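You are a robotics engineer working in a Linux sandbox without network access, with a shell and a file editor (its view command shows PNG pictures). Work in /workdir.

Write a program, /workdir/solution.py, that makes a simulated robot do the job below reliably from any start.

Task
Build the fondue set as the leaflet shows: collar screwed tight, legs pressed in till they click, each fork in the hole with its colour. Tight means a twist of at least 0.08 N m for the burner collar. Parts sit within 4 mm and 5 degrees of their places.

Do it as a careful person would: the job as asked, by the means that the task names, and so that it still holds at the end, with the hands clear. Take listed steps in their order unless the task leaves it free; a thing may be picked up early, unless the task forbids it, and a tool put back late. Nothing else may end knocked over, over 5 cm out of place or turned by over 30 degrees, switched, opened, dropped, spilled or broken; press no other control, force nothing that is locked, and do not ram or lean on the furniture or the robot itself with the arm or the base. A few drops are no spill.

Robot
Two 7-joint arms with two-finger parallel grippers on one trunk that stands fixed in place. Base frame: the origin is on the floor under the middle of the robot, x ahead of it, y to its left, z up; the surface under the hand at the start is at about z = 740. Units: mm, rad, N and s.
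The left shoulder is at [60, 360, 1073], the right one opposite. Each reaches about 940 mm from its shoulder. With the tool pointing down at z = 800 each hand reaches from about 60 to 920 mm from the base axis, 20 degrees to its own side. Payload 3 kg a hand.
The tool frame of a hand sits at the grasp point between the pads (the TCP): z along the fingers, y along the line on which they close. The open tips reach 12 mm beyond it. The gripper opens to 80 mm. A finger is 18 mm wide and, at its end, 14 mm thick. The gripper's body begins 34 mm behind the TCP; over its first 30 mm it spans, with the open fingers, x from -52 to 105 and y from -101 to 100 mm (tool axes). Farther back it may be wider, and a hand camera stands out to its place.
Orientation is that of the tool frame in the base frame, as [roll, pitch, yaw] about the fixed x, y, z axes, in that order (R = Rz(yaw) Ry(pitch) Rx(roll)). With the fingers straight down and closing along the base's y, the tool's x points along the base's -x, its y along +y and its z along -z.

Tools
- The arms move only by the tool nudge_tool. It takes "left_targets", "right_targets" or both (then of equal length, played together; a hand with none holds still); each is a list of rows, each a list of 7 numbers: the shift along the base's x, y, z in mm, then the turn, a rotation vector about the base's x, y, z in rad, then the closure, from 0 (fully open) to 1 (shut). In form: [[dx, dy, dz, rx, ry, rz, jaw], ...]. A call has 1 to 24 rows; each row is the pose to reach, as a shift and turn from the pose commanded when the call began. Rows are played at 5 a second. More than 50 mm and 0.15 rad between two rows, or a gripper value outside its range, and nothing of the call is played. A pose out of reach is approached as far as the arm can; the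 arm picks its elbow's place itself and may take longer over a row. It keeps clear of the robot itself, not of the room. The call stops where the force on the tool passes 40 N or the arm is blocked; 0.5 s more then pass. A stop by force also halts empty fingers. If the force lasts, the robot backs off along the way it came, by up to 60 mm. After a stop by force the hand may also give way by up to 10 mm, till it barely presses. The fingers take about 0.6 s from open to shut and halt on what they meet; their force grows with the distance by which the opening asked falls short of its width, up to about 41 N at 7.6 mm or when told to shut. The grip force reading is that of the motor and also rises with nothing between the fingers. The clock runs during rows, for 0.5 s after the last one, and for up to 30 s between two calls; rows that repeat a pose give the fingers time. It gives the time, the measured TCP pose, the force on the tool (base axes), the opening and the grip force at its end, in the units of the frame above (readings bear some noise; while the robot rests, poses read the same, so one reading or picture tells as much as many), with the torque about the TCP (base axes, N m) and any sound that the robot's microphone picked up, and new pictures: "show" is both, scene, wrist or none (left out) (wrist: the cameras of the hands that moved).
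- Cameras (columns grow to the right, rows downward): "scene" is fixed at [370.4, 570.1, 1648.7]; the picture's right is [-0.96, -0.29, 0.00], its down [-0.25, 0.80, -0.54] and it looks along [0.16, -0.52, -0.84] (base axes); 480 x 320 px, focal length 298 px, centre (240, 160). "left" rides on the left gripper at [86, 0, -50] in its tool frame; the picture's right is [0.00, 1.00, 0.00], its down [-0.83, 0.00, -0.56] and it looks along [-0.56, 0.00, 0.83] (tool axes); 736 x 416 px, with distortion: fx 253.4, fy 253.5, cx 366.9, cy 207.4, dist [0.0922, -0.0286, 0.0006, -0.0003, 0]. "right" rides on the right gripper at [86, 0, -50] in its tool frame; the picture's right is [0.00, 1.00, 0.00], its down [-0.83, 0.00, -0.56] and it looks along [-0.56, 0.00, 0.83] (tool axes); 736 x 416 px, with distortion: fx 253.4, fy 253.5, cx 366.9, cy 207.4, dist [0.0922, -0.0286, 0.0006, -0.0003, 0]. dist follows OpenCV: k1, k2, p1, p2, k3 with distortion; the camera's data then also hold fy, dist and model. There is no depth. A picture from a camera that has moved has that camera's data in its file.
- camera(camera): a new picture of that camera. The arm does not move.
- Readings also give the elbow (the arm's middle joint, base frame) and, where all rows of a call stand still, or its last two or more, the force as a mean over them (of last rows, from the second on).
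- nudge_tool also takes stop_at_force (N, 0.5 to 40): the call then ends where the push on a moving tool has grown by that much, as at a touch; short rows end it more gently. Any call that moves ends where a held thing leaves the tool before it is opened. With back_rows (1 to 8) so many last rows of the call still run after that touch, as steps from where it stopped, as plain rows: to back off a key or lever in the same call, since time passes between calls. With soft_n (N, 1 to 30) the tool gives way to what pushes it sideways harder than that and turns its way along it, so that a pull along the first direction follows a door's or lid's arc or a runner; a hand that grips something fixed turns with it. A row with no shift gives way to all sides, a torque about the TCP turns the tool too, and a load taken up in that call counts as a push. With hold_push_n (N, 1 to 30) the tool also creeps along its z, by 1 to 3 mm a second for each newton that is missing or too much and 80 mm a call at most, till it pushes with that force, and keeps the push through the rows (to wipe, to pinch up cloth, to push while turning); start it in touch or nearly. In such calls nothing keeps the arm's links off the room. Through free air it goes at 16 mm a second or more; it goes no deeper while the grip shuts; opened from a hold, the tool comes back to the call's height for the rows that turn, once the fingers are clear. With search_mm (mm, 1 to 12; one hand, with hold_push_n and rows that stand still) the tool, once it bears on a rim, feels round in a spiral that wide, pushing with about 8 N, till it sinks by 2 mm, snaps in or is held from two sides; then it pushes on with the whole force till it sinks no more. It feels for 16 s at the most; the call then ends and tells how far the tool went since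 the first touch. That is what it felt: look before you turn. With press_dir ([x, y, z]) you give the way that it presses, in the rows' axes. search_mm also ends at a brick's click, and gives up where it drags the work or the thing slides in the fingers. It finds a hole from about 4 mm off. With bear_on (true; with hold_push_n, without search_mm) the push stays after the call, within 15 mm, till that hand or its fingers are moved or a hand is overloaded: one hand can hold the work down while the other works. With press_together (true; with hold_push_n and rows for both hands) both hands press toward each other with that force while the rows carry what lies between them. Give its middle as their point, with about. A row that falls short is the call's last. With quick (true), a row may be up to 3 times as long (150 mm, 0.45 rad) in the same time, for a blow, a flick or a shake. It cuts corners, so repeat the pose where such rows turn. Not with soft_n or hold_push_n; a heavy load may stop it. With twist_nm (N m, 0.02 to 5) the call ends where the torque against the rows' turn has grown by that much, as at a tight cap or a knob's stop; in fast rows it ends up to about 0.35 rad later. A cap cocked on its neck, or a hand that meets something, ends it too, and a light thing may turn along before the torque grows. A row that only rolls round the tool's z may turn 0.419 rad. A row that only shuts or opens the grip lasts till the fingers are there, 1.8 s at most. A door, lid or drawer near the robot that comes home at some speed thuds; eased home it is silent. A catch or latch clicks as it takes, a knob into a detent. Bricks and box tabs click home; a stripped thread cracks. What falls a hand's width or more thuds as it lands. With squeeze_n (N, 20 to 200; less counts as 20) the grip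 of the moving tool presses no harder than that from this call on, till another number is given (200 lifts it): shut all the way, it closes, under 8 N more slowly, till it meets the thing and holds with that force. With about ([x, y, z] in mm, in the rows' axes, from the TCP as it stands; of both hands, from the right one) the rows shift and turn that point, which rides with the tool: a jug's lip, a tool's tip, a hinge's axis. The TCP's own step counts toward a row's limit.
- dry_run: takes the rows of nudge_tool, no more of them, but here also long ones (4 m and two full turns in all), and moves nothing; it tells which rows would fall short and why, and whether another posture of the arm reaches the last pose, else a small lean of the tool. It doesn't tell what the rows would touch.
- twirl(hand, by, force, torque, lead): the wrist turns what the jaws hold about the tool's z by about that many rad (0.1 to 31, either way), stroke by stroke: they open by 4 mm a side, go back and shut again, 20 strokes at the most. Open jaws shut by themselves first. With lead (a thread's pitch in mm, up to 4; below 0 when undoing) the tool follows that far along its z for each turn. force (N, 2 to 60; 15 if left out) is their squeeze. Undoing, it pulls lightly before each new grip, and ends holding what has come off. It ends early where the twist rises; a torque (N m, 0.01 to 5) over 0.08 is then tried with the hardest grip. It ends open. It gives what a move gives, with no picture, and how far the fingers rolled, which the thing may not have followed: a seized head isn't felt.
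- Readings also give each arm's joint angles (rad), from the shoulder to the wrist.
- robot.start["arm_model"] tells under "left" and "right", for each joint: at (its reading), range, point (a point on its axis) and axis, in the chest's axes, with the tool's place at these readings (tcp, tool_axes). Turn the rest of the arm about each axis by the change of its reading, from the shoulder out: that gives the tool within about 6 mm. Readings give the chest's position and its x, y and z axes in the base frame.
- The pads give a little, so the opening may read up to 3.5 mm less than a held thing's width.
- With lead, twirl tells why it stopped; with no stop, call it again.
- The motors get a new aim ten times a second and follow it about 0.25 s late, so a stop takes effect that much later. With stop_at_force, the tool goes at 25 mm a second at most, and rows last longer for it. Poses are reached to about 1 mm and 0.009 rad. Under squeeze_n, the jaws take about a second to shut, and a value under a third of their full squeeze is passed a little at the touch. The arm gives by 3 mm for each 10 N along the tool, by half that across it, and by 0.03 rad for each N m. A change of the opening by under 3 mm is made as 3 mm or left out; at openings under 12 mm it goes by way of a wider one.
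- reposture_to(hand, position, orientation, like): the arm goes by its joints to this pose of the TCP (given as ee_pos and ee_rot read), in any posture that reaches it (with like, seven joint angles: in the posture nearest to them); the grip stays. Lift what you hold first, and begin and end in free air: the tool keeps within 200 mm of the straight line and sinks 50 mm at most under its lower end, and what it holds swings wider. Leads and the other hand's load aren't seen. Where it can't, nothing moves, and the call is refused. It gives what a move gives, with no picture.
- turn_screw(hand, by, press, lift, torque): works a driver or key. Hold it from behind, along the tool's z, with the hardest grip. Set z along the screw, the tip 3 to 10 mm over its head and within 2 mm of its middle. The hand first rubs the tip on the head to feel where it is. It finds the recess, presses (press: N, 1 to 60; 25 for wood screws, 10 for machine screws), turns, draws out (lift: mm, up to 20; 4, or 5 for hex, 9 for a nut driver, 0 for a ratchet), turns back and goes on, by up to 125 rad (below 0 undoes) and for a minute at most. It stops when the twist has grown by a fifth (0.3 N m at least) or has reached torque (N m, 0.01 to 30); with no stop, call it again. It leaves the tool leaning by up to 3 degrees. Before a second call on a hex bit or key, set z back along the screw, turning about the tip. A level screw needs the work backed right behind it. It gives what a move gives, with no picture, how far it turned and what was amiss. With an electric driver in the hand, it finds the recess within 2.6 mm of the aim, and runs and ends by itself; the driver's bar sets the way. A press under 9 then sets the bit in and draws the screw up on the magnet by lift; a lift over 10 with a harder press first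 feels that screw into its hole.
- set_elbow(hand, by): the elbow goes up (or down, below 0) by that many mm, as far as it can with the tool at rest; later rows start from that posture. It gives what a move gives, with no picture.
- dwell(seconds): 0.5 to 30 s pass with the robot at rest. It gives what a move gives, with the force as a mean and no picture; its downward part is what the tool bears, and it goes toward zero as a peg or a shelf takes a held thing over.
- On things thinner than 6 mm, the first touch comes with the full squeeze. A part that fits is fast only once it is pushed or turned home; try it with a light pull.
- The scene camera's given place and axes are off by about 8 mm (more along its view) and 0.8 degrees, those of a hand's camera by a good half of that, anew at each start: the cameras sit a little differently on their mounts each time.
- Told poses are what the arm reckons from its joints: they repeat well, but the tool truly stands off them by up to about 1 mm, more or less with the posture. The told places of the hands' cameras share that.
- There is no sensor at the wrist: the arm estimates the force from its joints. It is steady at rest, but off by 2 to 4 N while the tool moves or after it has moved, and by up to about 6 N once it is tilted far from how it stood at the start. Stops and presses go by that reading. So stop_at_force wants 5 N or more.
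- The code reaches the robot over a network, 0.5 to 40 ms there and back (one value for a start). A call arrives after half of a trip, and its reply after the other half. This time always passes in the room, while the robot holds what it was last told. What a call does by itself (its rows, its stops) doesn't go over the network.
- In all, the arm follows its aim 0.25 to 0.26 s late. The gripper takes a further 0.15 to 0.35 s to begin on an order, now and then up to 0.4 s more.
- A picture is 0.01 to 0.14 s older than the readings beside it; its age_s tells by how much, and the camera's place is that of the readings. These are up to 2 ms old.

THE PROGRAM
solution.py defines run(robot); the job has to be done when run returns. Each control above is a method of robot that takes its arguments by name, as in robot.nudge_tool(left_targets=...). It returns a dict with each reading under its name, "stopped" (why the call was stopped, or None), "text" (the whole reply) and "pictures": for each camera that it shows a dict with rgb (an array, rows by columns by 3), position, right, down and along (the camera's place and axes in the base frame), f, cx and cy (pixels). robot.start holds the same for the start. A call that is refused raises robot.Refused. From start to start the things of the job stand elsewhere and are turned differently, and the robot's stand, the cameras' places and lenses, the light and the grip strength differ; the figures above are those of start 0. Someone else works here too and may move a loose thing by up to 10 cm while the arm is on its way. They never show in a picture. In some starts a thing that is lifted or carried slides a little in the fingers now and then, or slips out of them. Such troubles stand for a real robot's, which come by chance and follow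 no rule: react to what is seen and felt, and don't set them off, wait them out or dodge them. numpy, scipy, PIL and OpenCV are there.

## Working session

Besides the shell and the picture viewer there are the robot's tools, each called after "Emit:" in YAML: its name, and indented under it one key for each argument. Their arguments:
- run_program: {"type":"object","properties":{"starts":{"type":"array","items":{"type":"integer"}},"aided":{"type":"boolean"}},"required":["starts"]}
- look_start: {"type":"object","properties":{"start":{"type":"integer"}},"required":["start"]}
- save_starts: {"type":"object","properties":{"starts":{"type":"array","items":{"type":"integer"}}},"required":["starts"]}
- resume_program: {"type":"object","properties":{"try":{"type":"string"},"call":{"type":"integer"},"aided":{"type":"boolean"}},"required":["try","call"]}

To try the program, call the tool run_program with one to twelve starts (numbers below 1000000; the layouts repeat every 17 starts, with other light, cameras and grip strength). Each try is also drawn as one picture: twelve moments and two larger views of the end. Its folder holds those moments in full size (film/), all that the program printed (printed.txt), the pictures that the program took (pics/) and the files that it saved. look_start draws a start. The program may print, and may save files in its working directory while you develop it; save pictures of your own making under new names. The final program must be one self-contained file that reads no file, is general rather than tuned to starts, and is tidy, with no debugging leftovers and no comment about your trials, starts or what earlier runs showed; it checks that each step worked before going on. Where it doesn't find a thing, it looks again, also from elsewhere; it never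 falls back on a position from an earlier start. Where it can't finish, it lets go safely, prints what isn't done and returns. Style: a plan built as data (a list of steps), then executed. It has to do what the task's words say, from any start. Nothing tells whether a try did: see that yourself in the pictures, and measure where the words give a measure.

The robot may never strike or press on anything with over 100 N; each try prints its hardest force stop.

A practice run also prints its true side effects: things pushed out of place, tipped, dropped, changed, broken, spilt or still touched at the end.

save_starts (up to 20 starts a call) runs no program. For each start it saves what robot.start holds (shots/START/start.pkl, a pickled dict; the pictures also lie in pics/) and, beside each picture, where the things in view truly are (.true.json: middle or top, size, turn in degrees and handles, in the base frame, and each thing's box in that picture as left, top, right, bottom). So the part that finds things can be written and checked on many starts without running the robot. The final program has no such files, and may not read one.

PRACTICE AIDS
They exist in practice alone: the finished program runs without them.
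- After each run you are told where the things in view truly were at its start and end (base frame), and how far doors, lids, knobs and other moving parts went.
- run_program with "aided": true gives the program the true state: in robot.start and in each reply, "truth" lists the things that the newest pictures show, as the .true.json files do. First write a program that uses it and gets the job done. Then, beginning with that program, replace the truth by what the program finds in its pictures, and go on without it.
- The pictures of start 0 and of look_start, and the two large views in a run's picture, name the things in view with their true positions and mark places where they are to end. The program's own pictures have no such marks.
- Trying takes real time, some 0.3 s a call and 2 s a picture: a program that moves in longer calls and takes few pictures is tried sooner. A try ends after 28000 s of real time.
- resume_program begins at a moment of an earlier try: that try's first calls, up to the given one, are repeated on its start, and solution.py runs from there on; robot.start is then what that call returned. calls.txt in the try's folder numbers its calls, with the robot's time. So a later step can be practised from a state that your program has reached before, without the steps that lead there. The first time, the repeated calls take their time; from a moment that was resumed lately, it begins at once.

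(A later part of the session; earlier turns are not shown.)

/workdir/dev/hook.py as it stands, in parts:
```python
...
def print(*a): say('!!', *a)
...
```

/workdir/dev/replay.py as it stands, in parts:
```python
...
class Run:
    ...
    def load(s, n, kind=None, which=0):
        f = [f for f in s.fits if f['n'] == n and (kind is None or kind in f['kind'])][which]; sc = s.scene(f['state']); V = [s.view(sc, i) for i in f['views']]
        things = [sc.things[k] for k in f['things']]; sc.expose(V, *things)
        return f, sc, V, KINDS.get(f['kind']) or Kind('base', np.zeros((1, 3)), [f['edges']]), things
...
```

```bash
cd /workdir; sed -n '/=== 9 /,$p' runs/031_start48/log.txt | grep -v 'fit board' | cut -c1-170 | head -90; python3 - <<'EOF'
import pickle
L = pickle.load(open('runs/031_start48/log.pkl','rb'))
last=None
for n,t in L['truth']['cheese pot']:
    k=(t['centre'],t['yaw'],t['tilt'])
    if 400<=n<=520 and k!=last:
        last=k; rd=L['reads'].get(n,{}); print(n,k,rd.get('right_opening'),rd.get('left_opening'))
EOF
```

```text
[372] === 9 cheese pot t=771 real=1082
[372]   pick right [ 666. -441.  779.] cost 0.7 grip [ 50. -50.  64.] z [ 0.  0. -1.] q [-0.12  0.52  0.03  1.78 -0.02  0.84 -2.58]
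[376]     fit cheese pot x1 0.83 d [ 0.71 -0.09  0.14] [-0.   0.  -1.5]
[376]     fit cheese pot x1 0.83 d [0.01 0.   0.05] [ 0.  0. -0.]
[376]     fit pickle bowl x1 0.73 d [ 0.26  0.95 -0.1 ] [0.1 0.  0. ]
[378]     fit cheese pot x1 0.79 d [-0.49  0.12 -0.04] [-0.  -0.1  0.3]
[378]     fit cheese pot x2 0.83 d [ 0.31 -0.04  0.06] [ 0.  -0.  -0.2]
[380]     fit cheese pot x1 0.48 d [1.27 0.02 0.09] [-0.  -0.1 -1.1]
[380]     fit cheese pot x2 0.70 d [-0.47  0.11 -0.08] [ 0.  -0.1  0.3]
[381]   picked: op 3.7 F [ 1.4 -1.   3.1] M [-0.46  0.23  0.03]
[384]     fit pickle bowl x1 0.78 d [-0.21  0.64 -0.24] [-0. -0. -0.]
[384]   insert
[399]     fit cheese pot x2 0.28 d [ 0.64 -0.47  0.64] [-0.   0.1  1.4]
[399]     fit cheese pot x2 0.28 d [ 0.56 -0.49  0.6 ] [-0.   1.2  1.4]
[399]     fit base x2 0.51 d [0.11 0.48 0.28] [-0.   0.   0.1]
[409]     fit cheese pot x3 0.35 d [ 1.36  0.2  -0.74] [ 2.3 -0.7 -0.6]
[409]     fit cheese pot x3 0.36 d [ 1.2  -0.05 -1.19] [ 3.   0.8 -1.3]
[409]   GRIP changed [ 1.45  0.24 -0.74] [ 2.28 -0.68 -0.65] op 3.4
[409]     fit base x3 0.50 d [0.22 0.61 0.16] [-0.1  0.   0.2]
[420]     fit cheese pot x3 0.44 d [-0.72 -0.32  0.25] [-0.2  0.7  0.8]
[420]     fit cheese pot x3 0.46 d [-1.49 -1.19  0.56] [-0.1  0.8  0.8]
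[420]     fit base x3 0.42 d [-0.14  0.57  0.18] [-0.  -0.  -0.1]
[422]    r {'stop_at_force': 7} [ 660.  -125.4  924.9] F [ 0.   1.  -3.7] op 3.4 | stopped in row 8 
[429]   inserted at [-1.01  0.9   0.57] F [-0.3  0.6 -3.5]
[432]     fit cheese pot x1 0.82 d [ 2.11 -1.25  0.48] [ 0.1 -0.1 -0.6]
[435]     fit cheese pot x2 0.80 d [ 2.4  -1.49  0.54] [ 0.2 -0.  -0.5]
[439]     fit cheese pot x3 0.81 d [ 2.53 -0.72  0.44] [0.3 0.3 0.6]
[444]     fit cheese pot x3 0.81 d [ 2.57 -0.73  0.26] [0.3 0.5 0.6]
[444] !! mishap: it does not sit right
[444]   pick left [672. -78. 899.] cost 0.4 grip [50. 50. 64.] z [ 0. -0. -1.] q [ 0.55  0.74  0.    1.1   0.    1.32 -0.61]
[456]     fit cheese pot x1 0.82 d [ 0.07  0.83 -0.04] [-0.1 -0.1  1. ]
[456]     fit cheese pot x1 0.82 d [ 0.01 -0.01  0.02] [-0.1 -0.1  0.1]
[458]     fit cheese pot x1 0.78 d [-0.   -0.06  0.16] [-0.1 -0.1 -0.2]
[458]     fit cheese pot x2 0.80 d [0.06 0.02 0.05] [-0.1 -0.1  0.2]
[460]     fit cheese pot x1 0.62 d [0.13 1.47 0.18] [ 0.  -0.1  1.2]
[460]     fit cheese pot x2 0.74 d [ 0.13 -0.72 -0.01] [-0.  -0.1 -0.3]
[461]   picked: op 3.7 F [-3.6 -0.9  1. ] M [-0.22  0.55 -0.02]
[465]     fit cheese pot x1 0.83 d [ 3.56 -0.22  0.55] [-0.2  0.2  0.7]
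[475]     fit cheese pot x2 0.83 d [ 3.37 -1.27  0.17] [0.2 0.5 0. ]
[480]     fit cheese pot x3 0.82 d [ 3.58 -1.41  0.21] [0.3 0.5 0.1]
[485]     fit cheese pot x3 0.83 d [ 3.39 -1.71  0.18] [ 0.3  0.6 -0. ]
[485] !! mishap: it does not sit right
[485]   pick right [673. -78. 899.] cost 0.4 grip [50. 50. 64.] z [-0.  0. -1.] q [ 0.47  0.59  0.    1.34  0.    1.22 -1.5 ]
[489]     fit cheese pot x1 0.85 d [-0.59 -0.01  0.01] [-0.  -0.3  0.1]
[489]     fit cheese pot x1 0.84 d [ 0.09 -0.03  0.12] [-0.  -0.2 -0. ]
[491]     fit cheese pot x1 0.77 d [0.27 0.25 0.06] [-0.1 -0.1  0.2]
[491]     fit cheese pot x2 0.82 d [ 0.02 -0.22  0.21] [-0.  -0.1 -0.2]
[493]     fit cheese pot x1 0.60 d [-0.17 -0.13  0.16] [ 0.  -0.   0.1]
[493]     fit cheese pot x2 0.74 d [ 0.25 -0.01  0.06] [-0.1 -0.1  0. ]
[494]   picked: op 3.7 F [-4.8  0.2  0.9] M [-0.09  0.5  -0.37]
[498]     fit cheese pot x1 0.83 d [3.23 0.42 0.7 ] [ 0.2 -0.   0.3]
[502]     fit cheese pot x2 0.84 d [3.16 0.31 0.23] [0.2 0.4 0. ]
[507]     fit cheese pot x3 0.82 d [3.46 0.5  0.31] [0.2 0.5 0.1]
[512]     fit cheese pot x3 0.83 d [3.7  0.25 0.24] [ 0.1  0.6 -0. ]
[512] !! mishap: it does not sit right
[512]   pick right [673. -77. 899.] cost 0.5 grip [ 50. -50.  64.] z [-0. -0. -1.] q [ 0.28  0.34  0.1   1.73 -0.04  1.08 -3.14]
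[519]     fit cheese pot x1 0.83 d [-0.04  0.01  0.01] [ 0.  -0.2  0.2]
[519]     fit cheese pot x1 0.83 d [ 0.08 -0.02  0.09] [ 0.  -0.1  0. ]
[521]     fit cheese pot x1 0.80 d [-0.17 -0.14  0.05] [ 0.  -0.2  0.1]
[521]     fit cheese pot x2 0.82 d [0.22 0.07 0.13] [ 0.  -0.1 -0. ]
[523]     fit cheese pot x1 0.63 d [-0.09  0.12  0.  ] [-0.  0.  0.]
[523]     fit cheese pot x2 0.76 d [-0.02 -0.09 -0.01] [ 0. -0.  0.]
[524]   picked: op 3.7 F [-3.6  0.9  3.7] M [0.38 0.16 0.08]
[528]     fit cheese pot x1 0.84 d [ 2.29 -3.24  0.39] [ 0.3  0.1 -0.1]
[536]     fit cheese pot x2 0.81 d [ 2.24 -3.22  0.35] [ 0.3  0.4 -0.4]
[540]     fit cheese pot x3 0.81 d [ 2.36 -2.97  0.28] [ 0.4  0.4 -0.2]
[545]     fit cheese pot x3 0.80 d [ 2.46 -3.28  0.23] [ 0.4  0.5 -0.3]
[545] !! mishap: it does not sit right
[545]   pick right [672. -80. 899.] cost 0.5 grip [50. 50. 64.] z [ 0. -0. -1.] q [ 0.56  0.58 -0.13  1.36  0.08  1.21  1.6 ]
[550]     fit cheese pot x1 0.89 d [0.51 0.11 0.24] [-0.1 -0.1  0.9]
[550]     fit cheese pot x1 0.89 d [ 0.02 -0.01  0.1 ] [-0.1 -0.1  0.1]
[552]     fit cheese pot x1 0.81 d [-0.05 -0.1  -0.08] [-0.  -0.2 -0.4]
[552]     fit cheese pot x2 0.87 d [0.13 0.05 0.14] [-0.1 -0.1  0.3]
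[554]     fit cheese pot x1 0.54 d [ 0.41  0.58 -0.15] [-0.   0.   1.6]
[554]     fit cheese pot x2 0.77 d [-0.14  0.05  0.05] [ 0.  -0.1 -0.5]
[555]   picked: op 3.7 F [-5.   0.4  2.6] M [-0.46  0.4  -0.29]
[559]     fit cheese pot x1 0.87 d [ 3.94 -0.55  0.75] [0.4 0.2 1.5]
[563]     fit cheese pot x2 0.82 d [ 3.65 -1.21  0.28] [0.5 0.4 0.5]
[567]     fit cheese pot x3 0.81 d [ 3.55 -1.23  0.47] [0.4 0.4 0.5]
[572]     fit cheese pot x3 0.81 d [ 3.38 -1.38  0.38] [0.3 0.4 0.3]
[572] !! mishap: it does not sit right
[572]   pick right [673. -78. 899.] cost 0.6 grip [-50. -50.  64.] z [-0.  0. -1.] q [ 0.48  0.14  0.    2.02  0.01  0.99 -1.49]
[577]     fit cheese pot x1 0.80 d [-0.51 -0.19 -0.01] [-0.  -0.2 -0.9]
[577]     fit cheese pot x1 0.75 d [ 0.42 -1.04  0.56] [0.1 0.1 0.6]
[579]     fit cheese pot x1 0.75 d [-0.42  1.36 -0.33] [-0.2 -0.1 -0.2]
[579]     fit cheese pot x2 0.78 d [ 0.   -0.35 -0.04] [-0.1 -0.2 -0.4]
[582]     fit cheese pot x1 0.48 d [ 0.06 -0.07 -0.05] [-0. -0.  0.]
[582]     fit cheese pot x2 0.73 d [-0.03  0.03  0.03] [-0.1 -0.  -0. ]
[583]   picked: op 3.7 F [0.5 0.8 2.9] M [ 0.31 -0.53 -0.05]
[587]     fit cheese pot x1 0.72 d [-1.02 -1.22  1.03] [ 0.1 -0.4  2.2]
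400 ([672.0, -80.0, 951.0], 67.0, 3) None None
404 ([671.0, -80.0, 951.0], 67.0, 3) 3.4 79.7
407 ([672.0, -80.0, 951.0], 67.0, 3) 3.4 79.7
410 ([673.0, -78.0, 914.0], 67.0, 1) 3.4 79.7
421 ([672.0, -78.0, 912.0], 68.0, 1) 3.4 79.7
422 ([671.0, -77.0, 899.0], 68.0, 0) 3.4 79.7
430 ([671.0, -77.0, 898.0], 68.0, 0) 15.5 79.7
461 ([672.0, -78.0, 899.0], 69.0, 0) 80.0 3.7
462 ([672.0, -78.0, 899.0], 68.0, 0) 80.0 4.0
463 ([672.0, -78.0, 898.0], 68.0, 0) 80.0 15.5
494 ([672.0, -76.0, 899.0], 68.0, 0) 3.7 15.5
495 ([672.0, -76.0, 898.0], 68.0, 0) 3.7 15.5
```

```bash
cd /workdir; python3 - <<'EOF'
import pickle, numpy as np
from scipy.spatial.transform import Rotation as R
np.set_printoptions(precision=1, suppress=True)
for r in ('031_start48','031_start49'):
    L = pickle.load(open(f'runs/{r}/log.pkl','rb'))
    txt=open(f'runs/{r}/log.txt').read().split('\n')
    T=dict(L['truth']['cheese pot'])
    n0=L['states'][9][0]
    for l in txt:
        if not l.startswith('['): continue
        n=int(l[1:l.index(']')])
        if n<n0: continue
        if ' pick ' in l: hand=l.split()[2]; print(l[:100])
        if 'picked' in l:
            for k in range(n-1,n+3):
                rd=L['reads'].get(k)
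                if rd and k in T: print('      ',k,T[k]['centre'],T[k]['yaw'],T[k]['tilt'], rd[hand+'_ee_pos'], rd[hand+'_ee_rot'], rd[hand+'_opening'], rd[hand+'_ft_force'], rd[hand+'_moment'])
EOF
```

```text
[372]   pick right [ 666. -441.  779.] cost 0.7 grip [ 50. -50.  64.] z [ 0.  0. -1.] q [-0.12  0.52
       381 [668.0, -439.0, 779.0] -173.0 0 [715.9, -426.4, 805.3] [3.122, -0.004, -0.669] 3.7 [1.4, -1.0, 3.1] [-0.46, 0.23, 0.03]
       382 [669.0, -437.0, 811.0] -174.0 3 [715.5, -425.9, 839.4] [-3.136, -0.003, -0.674] 3.4 [0.1, -0.8, -6.6] [0.28, -0.33, -0.21]
       383 [669.0, -439.0, 812.0] -173.0 2 [716.2, -426.6, 840.2] [3.119, -0.002, -0.665] 3.4 [-0.9, -0.6, -5.7] [0.28, -0.42, -0.13]
[444]   pick left [672. -78. 899.] cost 0.4 grip [50. 50. 64.] z [ 0. -0. -1.] q [ 0.55  0.74  0.   
       461 [672.0, -78.0, 899.0] 69.0 0 [696.8, -34.8, 925.2] [-3.119, 0.002, 1.993] 3.7 [-3.6, -0.9, 1.0] [-0.22, 0.55, -0.02]
       462 [672.0, -78.0, 899.0] 68.0 0 [697.4, -35.6, 925.1] [-3.138, 0.003, 1.969] 4.0 [-4.4, 0.6, 2.6] [-0.4, 0.87, 0.0]
       463 [672.0, -78.0, 898.0] 68.0 0 [697.7, -35.5, 924.9] [-3.14, 0.007, 1.967] 15.5 [0.2, 1.2, 0.1] [-0.13, 0.03, -0.02]
[485]   pick right [673. -78. 899.] cost 0.4 grip [50. 50. 64.] z [-0.  0. -1.] q [ 0.47  0.59  0.  
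       494 [672.0, -76.0, 899.0] 68.0 0 [697.9, -35.5, 924.7] [3.122, -0.005, -1.173] 3.7 [-4.8, 0.2, 0.9] [-0.09, 0.5, -0.37]
       495 [672.0, -76.0, 898.0] 68.0 0 [698.0, -34.6, 924.5] [3.133, -0.009, -1.173] 3.7 [-3.6, -2.8, 1.9] [-0.22, 0.52, -0.15]
       496 [672.0, -76.0, 898.0] 68.0 0 [698.4, -34.5, 924.0] [3.135, -0.01, -1.173] 15.5 [-0.7, -0.4, -0.3] [0.12, -0.08, -0.18]
[512]   pick right [673. -77. 899.] cost 0.5 grip [ 50. -50.  64.] z [-0. -0. -1.] q [ 0.28  0.34  0
       524 [672.0, -78.0, 899.0] 68.0 0 [662.6, -126.0, 925.4] [-3.124, 0.006, 0.408] 3.7 [-3.6, 0.9, 3.7] [0.38, 0.16, 0.08]
       525 [671.0, -79.0, 899.0] 67.0 1 [660.1, -126.6, 926.0] [-3.141, 0.004, 0.387] 3.7 [0.8, 3.1, 3.5] [0.52, 0.4, -0.06]
       526 [671.0, -79.0, 898.0] 67.0 0 [659.8, -127.1, 925.2] [3.12, 0.002, 0.388] 15.8 [0.6, 0.1, -0.1] [-0.02, -0.01, -0.28]
[545]   pick right [672. -80. 899.] cost 0.5 grip [50. 50. 64.] z [ 0. -0. -1.] q [ 0.56  0.58 -0.13
       555 [672.0, -78.0, 899.0] 68.0 0 [698.2, -36.9, 925.6] [-3.121, 0.007, 1.967] 3.7 [-5.0, 0.4, 2.6] [-0.46, 0.4, -0.29]
       556 [672.0, -78.0, 898.0] 68.0 0 [697.8, -36.4, 925.5] [-3.133, 0.007, 1.969] 3.7 [-2.8, -1.6, 4.0] [-0.51, 0.5, 0.09]
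       557 [672.0, -78.0, 898.0] 68.0 0 [698.2, -36.3, 925.1] [-3.136, 0.01, 1.971] 15.5 [0.7, 1.2, 1.1] [-0.09, -0.11, -0.1]
[572]   pick right [673. -78. 899.] cost 0.6 grip [-50. -50.  64.] z [-0.  0. -1.] q [ 0.48  0.14  0
       583 [669.0, -79.0, 899.0] 67.0 1 [570.6, -87.9, 926.4] [-3.129, 0.002, -1.185] 3.7 [0.5, 0.8, 2.9] [0.31, -0.53, -0.05]
       584 [667.0, -80.0, 899.0] 67.0 1 [568.0, -88.1, 926.2] [-3.134, 0.0, -1.187] 3.7 [3.9, 0.4, 1.8] [0.38, -0.48, -0.17]
       585 [666.0, -80.0, 898.0] 67.0 0 [566.6, -88.6, 924.7] [3.12, -0.005, -1.185] 15.8 [-0.6, -1.4, -0.2] [0.1, -0.14, -0.3]
[602]   pick right [667. -81. 899.] cost 0.6 grip [-27. -65.  64.] z [-0.  0. -1.] q [ 0.44  0.13  0
       612 [667.0, -84.0, 899.0] 62.0 1 [580.1, -108.8, 926.3] [-3.119, 0.004, -0.785] 4.0 [2.4, 9.7, 0.8] [0.43, -0.47, 0.33]
       613 [667.0, -84.0, 899.0] 62.0 1 [580.2, -108.8, 926.5] [-3.14, 0.0, -0.784] 4.0 [2.1, 9.2, 1.3] [0.61, -0.66, 0.26]
       614 [666.0, -84.0, 898.0] 61.0 0 [580.2, -107.7, 927.4] [-3.126, 0.004, -0.779] 15.5 [-0.4, 1.0, 0.3] [0.07, -0.24, -0.23]
[634]   pick left [671. -78. 899.] cost 0.6 grip [ 50. -50.  64.] z [-0. -0. -1.] q [ 0.68  0.88  0.
       651 [666.0, -84.0, 899.0] 62.0 0 [665.8, -124.2, 924.9] [-3.126, 0.004, 0.501] 5.9 [2.0, 2.4, 3.1] [0.59, 0.33, -0.25]
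       652 [664.0, -86.0, 899.0] 57.0 0 [659.4, -127.0, 925.0] [-3.14, 0.004, 0.401] 6.2 [1.1, 2.7, 1.8] [0.65, 0.47, 0.17]
       653 [664.0, -87.0, 898.0] 57.0 0 [659.7, -128.9, 925.1] [3.124, -0.004, 0.393] 18.0 [0.4, -0.5, 0.5] [0.06, 0.04, 0.0]
[675]   pick left [669. -79. 899.] cost 0.6 grip [-50. -50.  64.] z [ 0. -0. -1.] q [ 0.73  0.45  0.
       691 [662.0, -86.0, 899.0] 57.0 1 [568.1, -95.7, 925.8] [3.129, 0.005, 2.031] 6.2 [2.2, 1.3, 3.5] [0.19, -0.42, -0.04]
       692 [661.0, -85.0, 899.0] 54.0 1 [566.9, -89.2, 926.8] [3.14, 0.0, 1.971] 6.2 [1.5, 0.5, 4.2] [0.09, -0.63, -0.06]
       693 [661.0, -85.0, 898.0] 54.0 0 [566.3, -89.1, 924.2] [-3.126, -0.003, 1.971] 18.3 [0.5, -0.4, 0.5] [-0.02, 0.04, -0.04]
[714]   pick right [667. -77. 899.] cost 0.6 grip [ 27. -65.  64.] z [ 0.  0. -1.] q [ 0.38  0.24 -0
       722 [664.0, -89.0, 899.0] 47.0 1 [630.0, -130.3, 925.2] [3.129, 0.003, -3.107] 3.7 [-1.9, 0.8, 2.1] [0.79, -0.08, 0.09]
       723 [665.0, -90.0, 899.0] 47.0 1 [630.2, -131.4, 925.4] [3.14, 0.0, -3.129] 4.0 [-6.3, 2.3, 3.3] [0.69, 0.03, 0.38]
       724 [664.0, -91.0, 898.0] 47.0 0 [629.1, -130.6, 926.5] [3.126, 0.003, -3.116] 16.4 [0.5, 0.2, 1.8] [0.04, 0.06, -0.41]
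[386]   pick right [ 851. -505.  779.] cost 0.9 grip [ 50. -50.  64.] z [-0. -0. -1.] q [-0.13  0.93
       395 [850.0, -503.0, 779.0] -74.0 1 [829.2, -459.7, 805.6] [-3.126, 0.005, -2.075] 3.5 [-0.9, 0.3, 2.8] [-0.23, -0.51, 0.17]
       396 [848.0, -502.0, 810.0] -74.0 3 [828.2, -459.7, 838.6] [3.136, 0.0, -2.068] 3.5 [-0.8, -1.2, -6.6] [0.32, 0.15, 0.06]
[440]   pick right [ 699. -148.  899.] cost 0.3 grip [ 50. -50.  64.] z [ 0.  0. -1.] q [ 0.25  0.36
       448 [700.0, -149.0, 899.0] 72.0 0 [692.7, -197.6, 925.6] [3.121, -0.002, -2.67] 3.5 [-0.2, 1.8, 1.1] [0.49, 0.27, 0.13]
       449 [701.0, -150.0, 899.0] 71.0 0 [692.9, -197.9, 925.3] [-3.14, -0.002, -2.682] 4.0 [-3.2, 0.5, 2.3] [0.53, 0.42, 0.47]
       450 [701.0, -150.0, 898.0] 71.0 0 [693.9, -197.8, 924.8] [-3.123, -0.001, -2.691] 16.0 [-0.3, -0.9, 0.4] [0.08, -0.08, 0.16]
[464]   pick right [ 701. -150.  899.] cost 0.4 grip [50. 50. 64.] z [-0.  0. -1.] q [ 0.36  0.57  0
       474 [702.0, -148.0, 899.0] 71.0 0 [725.1, -105.9, 924.6] [3.119, -0.005, -1.111] 3.5 [-3.5, -0.3, 3.3] [-0.29, 0.64, 0.18]
       475 [702.0, -145.0, 899.0] 71.0 0 [724.9, -102.4, 925.1] [3.136, -0.005, -1.11] 3.8 [-1.9, -3.8, 1.2] [-0.16, 0.49, 0.47]
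       476 [702.0, -144.0, 898.0] 71.0 0 [726.1, -101.5, 924.2] [-3.124, -0.003, -1.116] 15.8 [-0.1, -0.1, 0.0] [-0.15, -0.02, 0.19]
[492]   pick right [ 702. -145.  899.] cost 0.5 grip [50. 50. 64.] z [ 0. -0. -1.] q [ 0.43  0.58 -0
       502 [702.0, -144.0, 898.0] 72.0 0 [724.5, -100.4, 925.0] [-3.119, 0.004, 2.042] 3.5 [-6.6, -1.7, 2.0] [-0.24, 0.51, 0.1]
       503 [702.0, -144.0, 899.0] 72.0 0 [724.6, -100.8, 925.1] [-3.131, 0.002, 2.035] 3.8 [-4.5, 0.9, 2.1] [-0.31, 0.68, 0.27]
       504 [702.0, -144.0, 898.0] 72.0 0 [724.9, -100.5, 924.9] [-3.135, 0.002, 2.037] 15.5 [-1.0, -1.3, -0.3] [0.16, -0.03, 0.24]
[521]   pick right [ 702. -145.  899.] cost 0.6 grip [-50. -50.  64.] z [-0.  0. -1.] q [ 0.35  0.13
       531 [699.0, -146.0, 899.0] 71.0 1 [601.4, -161.4, 926.1] [-3.122, 0.004, -1.117] 3.5 [0.2, 2.3, 2.8] [0.25, -0.51, 0.35]
       532 [696.0, -149.0, 899.0] 71.0 1 [597.9, -164.2, 926.3] [-3.136, 0.002, -1.119] 3.8 [2.4, 1.9, 1.3] [0.27, -0.4, 0.31]
       533 [695.0, -149.0, 898.0] 70.0 0 [597.3, -164.8, 925.2] [3.121, 0.0, -1.128] 15.8 [-0.4, -0.6, 0.6] [0.06, -0.01, 0.21]
[549]   pick right [ 696. -150.  899.] cost 0.6 grip [-50.  50.  64.] z [ 0.  0. -1.] q [0.47 0.31 0
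       557 [695.0, -147.0, 899.0] 71.0 0 [629.1, -72.8, 925.0] [-3.124, 0.0, -2.695] 3.5 [0.6, -1.2, 3.3] [-0.53, -0.32, 0.28]
       558 [695.0, -144.0, 899.0] 70.0 1 [629.9, -70.4, 925.5] [-3.136, -0.005, -2.697] 3.8 [-2.9, -3.6, 5.1] [-0.51, -0.32, 0.0]
       559 [695.0, -144.0, 898.0] 71.0 0 [629.6, -70.8, 925.8] [-3.122, -0.006, -2.697] 15.5 [-0.8, -0.3, 0.6] [0.18, -0.15, 0.39]
[574]   pick right [ 695. -145.  899.] cost 0.6 grip [-27. -65.  64.] z [-0.  0. -1.] q [ 0.31  0.14
       585 [697.0, -154.0, 899.0] 64.0 1 [610.9, -181.1, 926.1] [-3.119, -0.002, -0.747] 3.8 [0.9, 2.8, 1.6] [0.47, -0.54, 0.31]
       586 [698.0, -153.0, 899.0] 65.0 1 [612.0, -183.0, 927.7] [-3.131, -0.002, -0.715] 3.8 [-1.0, 2.7, 2.0] [0.39, -0.35, 0.42]
       587 [697.0, -154.0, 898.0] 64.0 0 [612.1, -182.9, 927.7] [-3.131, 0.002, -0.714] 15.8 [0.3, 0.6, -0.7] [0.07, 0.07, 0.25]
[605]   pick right [ 699. -150.  899.] cost 0.6 grip [ 27. -65.  64.] z [ 0.  0. -1.] q [ 0.25  0.27
       613 [697.0, -154.0, 899.0] 64.0 0 [667.0, -205.2, 926.6] [3.124, -0.003, -3.058] 6.0 [-0.2, 1.9, 1.2] [0.79, -0.02, 0.26]
       614 [696.0, -154.0, 899.0] 63.0 1 [665.2, -205.1, 927.0] [3.136, -0.004, -3.075] 6.2 [-0.4, 0.5, 1.3] [1.04, -0.05, 0.26]
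       615 [696.0, -155.0, 898.0] 64.0 0 [665.7, -205.8, 925.2] [-3.119, 0.0, -3.075] 18.2 [-0.7, -0.5, -1.0] [0.13, -0.03, 0.21]
[629]   pick right [ 699. -150.  899.] cost 0.7 grip [-27. -65.  64.] z [ 0. -0. -1.] q [ 0.31  0.14
       639 [694.0, -152.0, 899.0] 67.0 1 [618.9, -191.6, 926.8] [3.124, 0.004, 2.475] 3.5 [1.9, 1.4, 2.6] [0.45, -0.37, 0.35]
       640 [693.0, -153.0, 899.0] 63.0 1 [615.1, -187.6, 927.6] [3.137, 0.003, 2.412] 3.5 [6.4, -0.3, 1.5] [0.67, -0.47, 0.0]
       641 [693.0, -154.0, 898.0] 63.0 0 [615.1, -187.5, 927.6] [3.137, 0.009, 2.41] 15.5 [-0.5, -0.3, -0.7] [0.11, -0.02, 0.33]
[657]   pick right [ 696. -149.  899.] cost 0.7 grip [-27.  65.  64.] z [ 0.  0. -1.] q [ 0.46  0.39
       667 [691.0, -155.0, 899.0] 60.0 1 [651.9, -67.5, 927.1] [-3.122, 0.002, -3.009] 5.5 [5.5, -1.9, 3.3] [-0.35, 0.0, 0.76]
       668 [690.0, -154.0, 899.0] 55.0 1 [658.2, -63.6, 926.5] [-3.135, -0.005, -3.084] 5.5 [0.6, -3.4, 2.8] [-0.53, -0.11, 0.46]
       669 [690.0, -154.0, 898.0] 56.0 0 [657.9, -64.1, 927.1] [-3.121, -0.009, -3.081] 17.0 [-1.0, -1.7, -0.4] [0.15, -0.05, 0.18]
```

```bash
cd /workdir; cat src/20_vision.py
```

```text
# -------------------------------------------------------------------------------------------- vision

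# Each colour is a box in (brightness, redness, yellowness), all relative to the table's white.
COLOURS = {
    "black": ((0.0, -0.12, -0.15), (0.42, 0.16, 0.22)),
    "soot": ((0.0, -0.12, -0.15), (0.36, 0.07, 0.1)),
    "dim": ((0.0, -0.12, -0.15), (0.6, 0.16, 0.22)),
    "any": ((0, -1, -1), (9, 1, 1)),
    "light": ((0.4, -1, -1), (9, 1, 1)),
    "table": ((0.55, -0.04, -0.04), (9, 0.04, 0.05)),
    "white": ((0.7, -0.04, -0.04), (9, 0.05, 0.08)),
    "beige": ((0.25, -0.03, 0.025), (1.1, 0.06, 0.16)),
    "wood": ((0.35, 0.06, 0.1), (1.3, 0.2, 0.28)),
    "red": ((0.15, 0.27, 0.0), (1.2, 1, 0.36)),
    "yellow": ((0.4, -0.02, 0.22), (1.3, 0.15, 0.6)),
    "green": ((0.15, -1, 0.0), (1.2, -0.06, 0.4)),
    "blue": ((0.15, -1, -1), (1.2, 0.0, -0.1)),
    "purple": ((0.15, 0.07, -1), (1.2, 0.3, -0.04)),
}
COLOUR_BLUR = np.array([0.12, 0.025, 0.025], np.float32)
NEAREST = 35.0      # what is closer to a camera does not show properly


def resemblance(shades, colour):
    low, high = np.array(COLOURS[colour], np.float32)
    outside = np.maximum(np.maximum(low - shades, shades - high), 0) / COLOUR_BLUR
    return np.exp(-(outside ** 2).sum(-1))


class View:
    """A picture of a hand camera, with the pose of that hand."""

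    def __init__(self, picture, tool, mount, hand, robot_skin):
        self.tool, self.mount, self.hand, self.robot_skin = tool, mount, hand, robot_skin
        self.focal = np.array([picture["f"], picture.get("fy", picture["f"])], np.float32)
        self.centre = np.array([picture["cx"], picture["cy"]], np.float32)
        self.lens = [float(k) for k in picture.get("dist", np.zeros(5))]
        self.image = cv2.GaussianBlur(np.asarray(picture["rgb"], np.float32), (0, 0), 0.7)
        self.size = np.array(self.image.shape[1::-1])
        self.veil = None
        self.slack = np.array((0.4, 0.4, 0.4, 0.001, 0.001, 0.001))       # how far the camera may be off

    @property
    def camera(self):
        return self.tool @ self.mount

    @cached_property
    def shades(self):
        bright = self.image.mean(-1)
        tint = np.ptp(self.image, axis=-1) / (bright + 1)
        pale = (bright >= np.percentile(bright, 40)) & (bright > 50)
        pale &= tint <= np.percentile(tint[pale], 25)
        red, green, blue = np.moveaxis(self.image / np.median(self.image[pale], 0), -1, 0)
        total = red + green + blue
        return np.stack([total / 3, (red - green) / (total + 0.1), ((red + green) / 2 - blue) / (total + 0.1)], -1)

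    @cached_property
    def slopes(self):
        """Per pixel: the edge's direction as a doubled angle, scaled by how clear it is, and the slope of brightness."""
        dx, dy = (cv2.Sobel(self.image, cv2.CV_32F, *order) for order in ((1, 0), (0, 1)))
        xx, yy, xy = (cv2.GaussianBlur((a * b).sum(-1), (0, 0), 0.9) for a, b in ((dx, dx), (dy, dy), (dx, dy)))
        power = xx + yy + max(8 * np.median(xx + yy), 1500)
        return np.stack([(xx - yy) / power, 2 * xy / power, dx.sum(-1), dy.sum(-1)], -1)

    def project(self, points):
        """Pixels and depths of points, and which of them lie in the picture."""
        camera = self.camera.astype(points.dtype)
        x, y, depth = np.moveaxis((points - spot(camera)) @ camera[:3, :3], -1, 0)
        x, y = np.clip(np.stack([x, y]) / np.maximum(depth, 1), -2, 2)
        k1, k2, p1, p2, k3 = self.lens
        r2 = x * x + y * y
        gain = 1 + r2 * (k1 + r2 * (k2 + r2 * k3))
        u = (x * gain + 2 * p1 * x * y + p2 * (r2 + 2 * x * x)) * self.focal[0] + self.centre[0]
        v = (y * gain + 2 * p2 * x * y + p1 * (r2 + 2 * y * y)) * self.focal[1] + self.centre[1]
        inside = (depth > 12) & (r2 < 3) & (u > 1) & (v > 1) & (u < self.size[0] - 2) & (v < self.size[1] - 2)
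        return np.stack([u, v], -1), depth, inside

    def sample(self, layer, pixels):
        u, v = (np.clip(pixels[..., k] + 0.5, 0, self.size[k] - 1).astype(np.int32) for k in (0, 1))
        return layer[v, u]

    def hide_behind(self, clutter, allowance):
        """From now on, ignore what lies more than the allowance behind the robot or these surface points."""
        pixels, depth, inside = self.project(np.r_[self.robot_skin, clutter].astype(np.float32))
        self.veil = np.full(self.image.shape[:2], 1e4, np.float32)
        bands = (12, 45, 70, 110, 180, 300, 2000)
        for near, far in zip(bands, bands[1:]):
            chosen = inside & (depth >= near) & (depth < far)
            layer = np.full_like(self.veil, 1e4)
            np.minimum.at(layer, tuple(np.rint(pixels[chosen, ::-1]).astype(int).T), depth[chosen] + allowance)
            width = int(2.5 * self.focal[0] / max(near, 30)) * 2 + 1
            self.veil = np.minimum(self.veil, cv2.erode(layer, np.ones((width, width), np.uint8)))

    def sight(self, points):
        pixels, depth, inside = self.project(points)
        return pixels, inside & (depth > NEAREST) & (depth < self.sample(self.veil, pixels))

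    def trace(self, edges, poses):
        """Where edge points lie at these poses: in space, in the picture, their normals there, and if they show."""
        points, tangents = apply(poses, edges[:, :3]), rotate(poses, edges[:, 3:6])
        to_eye = spot(self.camera).astype(points.dtype) - points
        across, limb = np.cross(tangents, to_eye), edges[:, 9:10]
        ratio = np.minimum(limb / (length(across)[..., None] + 1e-3), 1)
        across = unit(across)
        points = points + limb * (across * np.sqrt(1 - ratio ** 2) + np.cross(across, tangents) * ratio)
        pixels, seen = self.sight(points)
        along = unit(self.project(points + tangents)[0] - pixels)
        seen &= ((rotate(poses, edges[:, 6:9]) * unit(to_eye)).sum(-1) >= 0.2 * length(edges[:, 6:9])) & (ratio[..., 0] < 0.8)
        return points, pixels, np.stack([-along[..., 1], along[..., 0]], -1), seen

    def blank_out(self, edges, pose):
        """Takes the edges of a known thing out of the picture, so that nothing else is credited with them."""
        points, pixels, normals, seen = self.trace(edges, pose)
        along = normals[:, ::-1] * (4, -4) * self.focal / length(points - spot(self.camera))[:, None]
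        cv2.polylines(self.slopes, np.rint(np.stack([pixels - along, pixels + along], 1)[seen]).astype(np.int32), False, 0, 3)

    def silhouette(self, colour):
        """Leaves nothing of the picture but the shapes that have this colour."""
        self.image = cv2.cvtColor(200 - 100 * resemblance(self.shades, colour), cv2.COLOR_GRAY2RGB)

    def edge_support(self, edges, poses):
        """For each pose: how clearly the picture bears the visible edges out (0 to 1), and the share that is visible."""
        _, pixels, normals, seen = self.trace(edges, poses.astype(np.float32))
        cos2, sin2, dx, dy = np.moveaxis(self.sample(self.slopes, pixels), -1, 0)
        nx, ny = np.moveaxis(normals, -1, 0)
        tones = edges[:, 10] * (edges[:, 10] != WIRE)
        support = np.maximum(cos2 * (nx * nx - ny * ny) + 2 * sin2 * nx * ny, 0) * (tones * (nx * dx + ny * dy) >= 0)
        return (support * seen).sum(-1) / (seen.sum(-1) + min(5, 0.05 * len(edges))), seen.mean(-1)

    def colour_at(self, colour, points):
        """How well the colour at points agrees (0 to 1); what cannot be seen counts as fair."""
        pixels, seen = self.sight(points)
        return np.where(seen, resemblance(self.sample(self.shades, pixels), colour), 0.6)

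    def find_edges(self, pixels, normals, tones, window):
        """Offsets along the normals to the edges that are really there, and how far each can be trusted."""
        steps = np.arange(-np.ceil(window) - 3.5, np.ceil(window) + 3.6, 0.5)
        probe = pixels[:, None] + steps[:, None] * normals[:, None]
        along = normals[:, None, ::-1] * (1, -1)
        profile = sum(cv2.remap(self.image, (probe + k * along).astype(np.float32), None, cv2.INTER_CUBIC) for k in (-1, 0, 1)) / 3
        rise, middle = profile[:, 6:-4] - profile[:, 4:-6], profile[:, 5:-5]
        ridge = np.sqrt(np.maximum(((middle - profile[:, :-10]) * (middle - profile[:, 10:])).sum(-1), 0))
        strength = np.where(tones[:, None] == WIRE, ridge, length(rise) * (tones[:, None] * rise.sum(-1) >= 0))
        before, here, after, steps = strength[:, :-2], strength[:, 1:-1], strength[:, 2:], steps[6:-6]
        peaks = np.where((here >= before) & (here > after), here, 0)
        best = np.arange(len(pixels)), np.argmax(np.sqrt(peaks) * np.exp(-0.5 * (steps / window) ** 2), 1)
        fine = 0.25 * (before - after)[best] / np.minimum((before - 2 * here + after)[best], -1e-6)
        return steps[best[1]] + np.clip(fine, -0.5, 0.5), np.clip((peaks[best] - 2) / 10, 0, 1)


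def twist(amounts):
    return shift(*np.moveaxis(amounts[..., :3], -1, 0)) @ turn(amounts[..., 3:])


@dataclass
class Guess:
    """A part's supposed pose, and how far it may be off along and about the axes of a frame."""
    kind: Kind
    pose: np.ndarray
    slack: tuple
    frame: np.ndarray = None
    change: np.ndarray = field(default_factory=lambda: np.zeros(6))
    veils: dict = field(default_factory=dict)       # the views that count for it, if not all, and what hides it in each
    merit: float = None                             # its likeness once it is fitted, unless it is out of sight

    def __post_init__(self):
        self.slack = np.array(self.slack, float)
        if self.frame is None:
            self.frame = shift(*apply(self.pose, [self.kind.middle])[0])

    def changed_by(self, change):
        return self.frame @ twist(change) @ inverse(self.frame) @ self.pose

    @property
    def best(self):
        return self.changed_by(self.change)

    def refuted(self, least):
        return self.merit is not None and self.merit < least


def resting(mm, rad):
    return mm, mm, 0.3, 0.003, 0.003, rad


def home_in(views, guess, rounds=4, count=400):
    """Tries poses all over the guess's slack, then ever closer around the best one."""
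    noise = np.random.default_rng(0).standard_normal((rounds, count, 6))
    noise[:, 0] = 0
    edges = guess.kind.edges[::1 + len(guess.kind.edges) // 160]
    for k in range(rounds):
        changes = guess.change + noise[k] * guess.slack * 0.45 ** k
        poses = guess.changed_by(changes)
        supports, shares = np.stack([view.edge_support(edges, poses) for view in views], 1)
        merit = (supports * shares).sum(0) / (shares.sum(0) + 0.05) - 0.004 * ((changes / guess.slack) ** 2).sum(1)
        guess.change = changes[np.argmax(merit)]


def adjust(views, guesses, windows=(2.5, 1.8, 1.3, 1.0), mount_slack=None):
    """Least squares on the edges, for the guesses and the cameras together.

    Each view may be a little off by itself; with mount_slack the views of a hand share one error. Returns the fitted mounts.
    """
    cameras = [view.hand if mount_slack else view for view in views]
    slots = [len(guesses) + cameras.index(camera) for camera in cameras]
    mounts = [view.mount for view in views]
    state = np.array([guess.change for guess in guesses] + [np.zeros(6)] * len(views))
    stiffness = np.concatenate([guess.slack for guess in guesses] + [mount_slack or view.slack for view in views]) ** -2.0

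    def effect(slopes, points, frame_):
        return np.c_[slopes @ frame_[:3, :3], np.cross(points - spot(frame_), slopes) @ frame_[:3, :3]]

    for window in np.repeat(windows, 2):
        normal, pull = np.diag(stiffness), -stiffness * state.ravel()
        for (view, slot), (index, guess) in product(zip(views, slots), enumerate(guesses)):
            if guess.veils and view not in guess.veils:
                continue
            view.veil = guess.veils.get(view, view.veil)
            *traced, seen = view.trace(guess.kind.edges, guess.best)
            points, pixels, normals = (column[seen] for column in traced)
            if not seen.any():
                continue
            zoom = np.clip(100 / length(points - spot(view.camera)), 1, 4)[:, None]
            offsets, trust = view.find_edges(pixels, normals * zoom, guess.kind.edges[seen, 10], window)
            weights = trust / (1 + (offsets / (0.35 * window)) ** 2)
            slopes = ((view.project(points[:, None] + 0.1 * np.eye(3))[0] - pixels[:, None]) * normals[:, None]).sum(-1) / 0.1 / zoom
            rows = np.zeros((len(points),) + state.shape)
            rows[:, index] = effect(slopes, points, guess.frame @ shift(*guess.change[:3]))
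            rows[:, slot] = -effect(slopes, points, view.camera)
            rows = rows.reshape(len(points), -1)
            normal += (rows.T * weights) @ rows
            pull += rows.T @ (weights * offsets)
        state = state + np.linalg.solve(normal, pull).reshape(state.shape)
        for guess, change in zip(guesses, state):
            guess.change = change
        for view, mount, slot in zip(views, mounts, slots):
            view.mount = mount @ twist(state[slot])
    fitted = [view.mount for view in views]
    for view, mount in zip(views, mounts):
        view.mount = mount
    return fitted


@contextmanager
def remounted(views, mounts):
    """Lets the views have other mounts for a while."""
    former = [view.mount for view in views]
    for view, mount in zip(views, mounts):
        view.mount = mount
    yield
    for view, mount in zip(views, former):
        view.mount = mount


def likeness(views, kind, poses, close=False):
    """How well the views agree with the part at each pose (0 to 1); near and full views count most.

    In close views, with the hand's shadow on it, colour counts for less and a glimpse of the part will do.
    """
    total = weight = seen = 0
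    for view in views:
        support, share = view.edge_support(kind.edges, poses)
        colours = [view.colour_at(colour, apply(poses, points)).mean(-1) for colour, points in kind.swatches]
        tint = 0.7 + 0.3 * np.mean(colours, 0) if close else 0.2 + 0.4 * np.mean(colours, 0) + 0.4 * np.min(colours, 0)
        worth = (share * 300 / length(spot(view.camera) - apply(poses, [kind.middle])[..., 0, :])) ** 2
        total, weight, seen = total + worth * support * tint, weight + worth, np.maximum(seen, share)
    return total / (weight + 1e-9) * np.minimum(1, seen / (0.05 if close else 0.55))


def best_apart(kind, poses, merits, count):
    """Indices of the best poses, leaving out those that lie where a better one does."""
    corners = apply(poses, kind.middle + np.outer((-0.5, 0.5), Z if kind.folds == 0 else X) * kind.radius * (kind.folds < 2))
    left, chosen = np.argsort(-merits), []
    while len(left) and len(chosen) < count:
        chosen.append(left[0])
        left = left[length(corners[left] - corners[left[0]]).max(-1) > 15]
    return chosen


def sweep(view, kind, rest, low, high, count):
    """The likeliest poses of a part that lies like rest within a rectangle, judged from one view."""
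    marks = [(colour, point) for colour, points in kind.swatches for point in apply(rest, points)]
    anchor = spot(rest) if kind.hub else marks[0][1]
    gap = 2.5 if kind.hub else max(2.5, kind.radius / 60)
    grid = np.stack(np.meshgrid(*(np.arange(a, b, gap) for a, b in zip(low, high)), anchor[2]), -1).reshape(-1, 3)
    grid = grid[length(grid - spot(view.camera)) < 520].astype(np.float32)
    if kind.hub:
        hub, grid = np.concatenate(kind.outlines[:kind.hub], dtype=np.float32), grid[view.project(grid)[2]]
        for samples, keep in ((10, 3000), (100, 100)):
            support, share = view.edge_support(hub[::1 + len(hub) // samples], shift(*(grid - anchor).T) @ rest)
            grid = grid[np.argsort(-support * np.minimum(share, 0.6))[:keep]]
    else:
        grid = grid[view.colour_at(marks[0][0], grid) > 0.65]
    swing = kind.swing / kind.folds if kind.folds else np.pi * (lean(rest) > 0.1)
    arm = length(apply(rest, kind.edges[:, :3])[:, :2] - anchor[:2]).max()
    turns = turn(Z, np.linspace(-swing, swing, int(swing * arm / gap) + 1, endpoint=False))
    places, yaws = np.divmod(np.arange(len(grid) * len(turns)), len(turns))
    flaws = np.zeros(len(places))
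    for colour, point in marks:
        flaws += 1 - view.colour_at(colour, grid[places] + np.float32(rotate(turns, [point - anchor])[:, 0])[yaws])
        keep = flaws <= max(0.8, np.median(flaws)) if len(flaws) > 15000 else slice(None)
        places, yaws, flaws = places[keep], yaws[keep], flaws[keep]
    poses = shift(*grid[places].T) @ (turns @ shift(*-anchor) @ rest)[yaws]
    on_table = ((spot(poses)[:, :2] > low) & (spot(poses)[:, :2] < high)).all(1)
    poses, colours = poses[on_table], np.maximum(1 - 1.5 * flaws[on_table] / len(marks), 0)
    if not len(poses):
        return []
    for samples, keep in ((20, 600), (160, 200)):
        support, share = view.edge_support(kind.edges[::1 + len(kind.edges) // samples], poses)
        merits = support * np.minimum(share / 0.4, 1) * colours
        order = np.argsort(-merits)[:keep]
        poses, colours, merits = poses[order], colours[order], merits[order]
    return [poses[k] for k in best_apart(kind, poses, merits, count)]


def search(views, kind, rest, low, high, count):
    """Up to count (likeness, pose) pairs for a part within a rectangle, the best first."""
    poses = np.array([pose for view in views for pose in sweep(view, kind, rest, low, high, count + 1)])
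    found = []
    for k in best_apart(kind, poses, likeness(views, kind, poses), count + 3) if len(poses) else ():
        guess = Guess(kind, poses[k], resting(3, 3 / kind.radius))
        near = [view for view in views if view.edge_support(kind.edges, poses[k])[1] > 0.15]
        if near:
            home_in(near, guess, 2, 150)
            adjust(near, [guess], windows=(2, 1.2))
            found.append(guess.best)
    if not found:
        return []
    merits = likeness(views, kind, np.array(found))
    return [(merits[k], found[k]) for k in best_apart(kind, np.array(found), merits, count)]


def table_outline(views, height):
    """The low and high corner of the table's top, from where its colour shows."""
    xs, ys = np.arange(100.0, 1300, 5), np.arange(-1100.0, 1100, 5)
    grid = np.stack(np.meshgrid(xs, ys, height, indexing="ij"), -1)[:, :, 0]
    votes = np.zeros(grid.shape[:2])
    for view in views:
        pixels, seen = view.sight(grid)
        pale = resemblance(view.sample(view.shades, pixels), "table")
        votes += seen * (pale - 0.4) / length(grid - spot(view.camera)) ** 3
    top = cv2.morphologyEx((votes > 0).astype(np.uint8), cv2.MORPH_OPEN, np.ones((7, 7), np.uint8))
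    _, labels, stats, _ = cv2.connectedComponentsWithStats(top)
    top = labels == 1 + np.argmax(stats[1:, cv2.CC_STAT_AREA])
    columns = top[:, top.any(0)]
    front, back = np.percentile(columns.argmax(0), 25), np.percentile(len(xs) - 1 - columns[::-1].argmax(0), 40)
    return np.array([xs[int(front)], ys[top.any(0)][0]]), np.array([xs[int(back)], ys[top.any(0)][-1]])


def calibrate(close, far, board_poses):
    """Fits the board and the cameras' mounts to the close views, from each first guess, and then to the far views too.

    Returns (likeness, board, mounts).
    """
    def fitted(views, pose, windows):
        guess = Guess(BOARD, pose, (20, 20, 10, 0.001, 0.001, 0.1))
        mounts = adjust(views, [guess], windows, (8, 8, 15, 0.02, 0.02, 0.02))
        with remounted(views, mounts):
            return likeness(views, BOARD, guess.best), guess.best, {view.hand: view.mount for view in views}

    _, pose, mounts = max((fitted(close, pose, (14, 12, 10, 8, 6, 4, 3, 2)) for pose in board_poses), key=lambda result: result[0])
    with remounted(close + far, [mounts[view.hand] for view in close + far]):
        return fitted(close + far, pose, (8, 6, 5, 4, 3, 2, 1.5, 1))
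```

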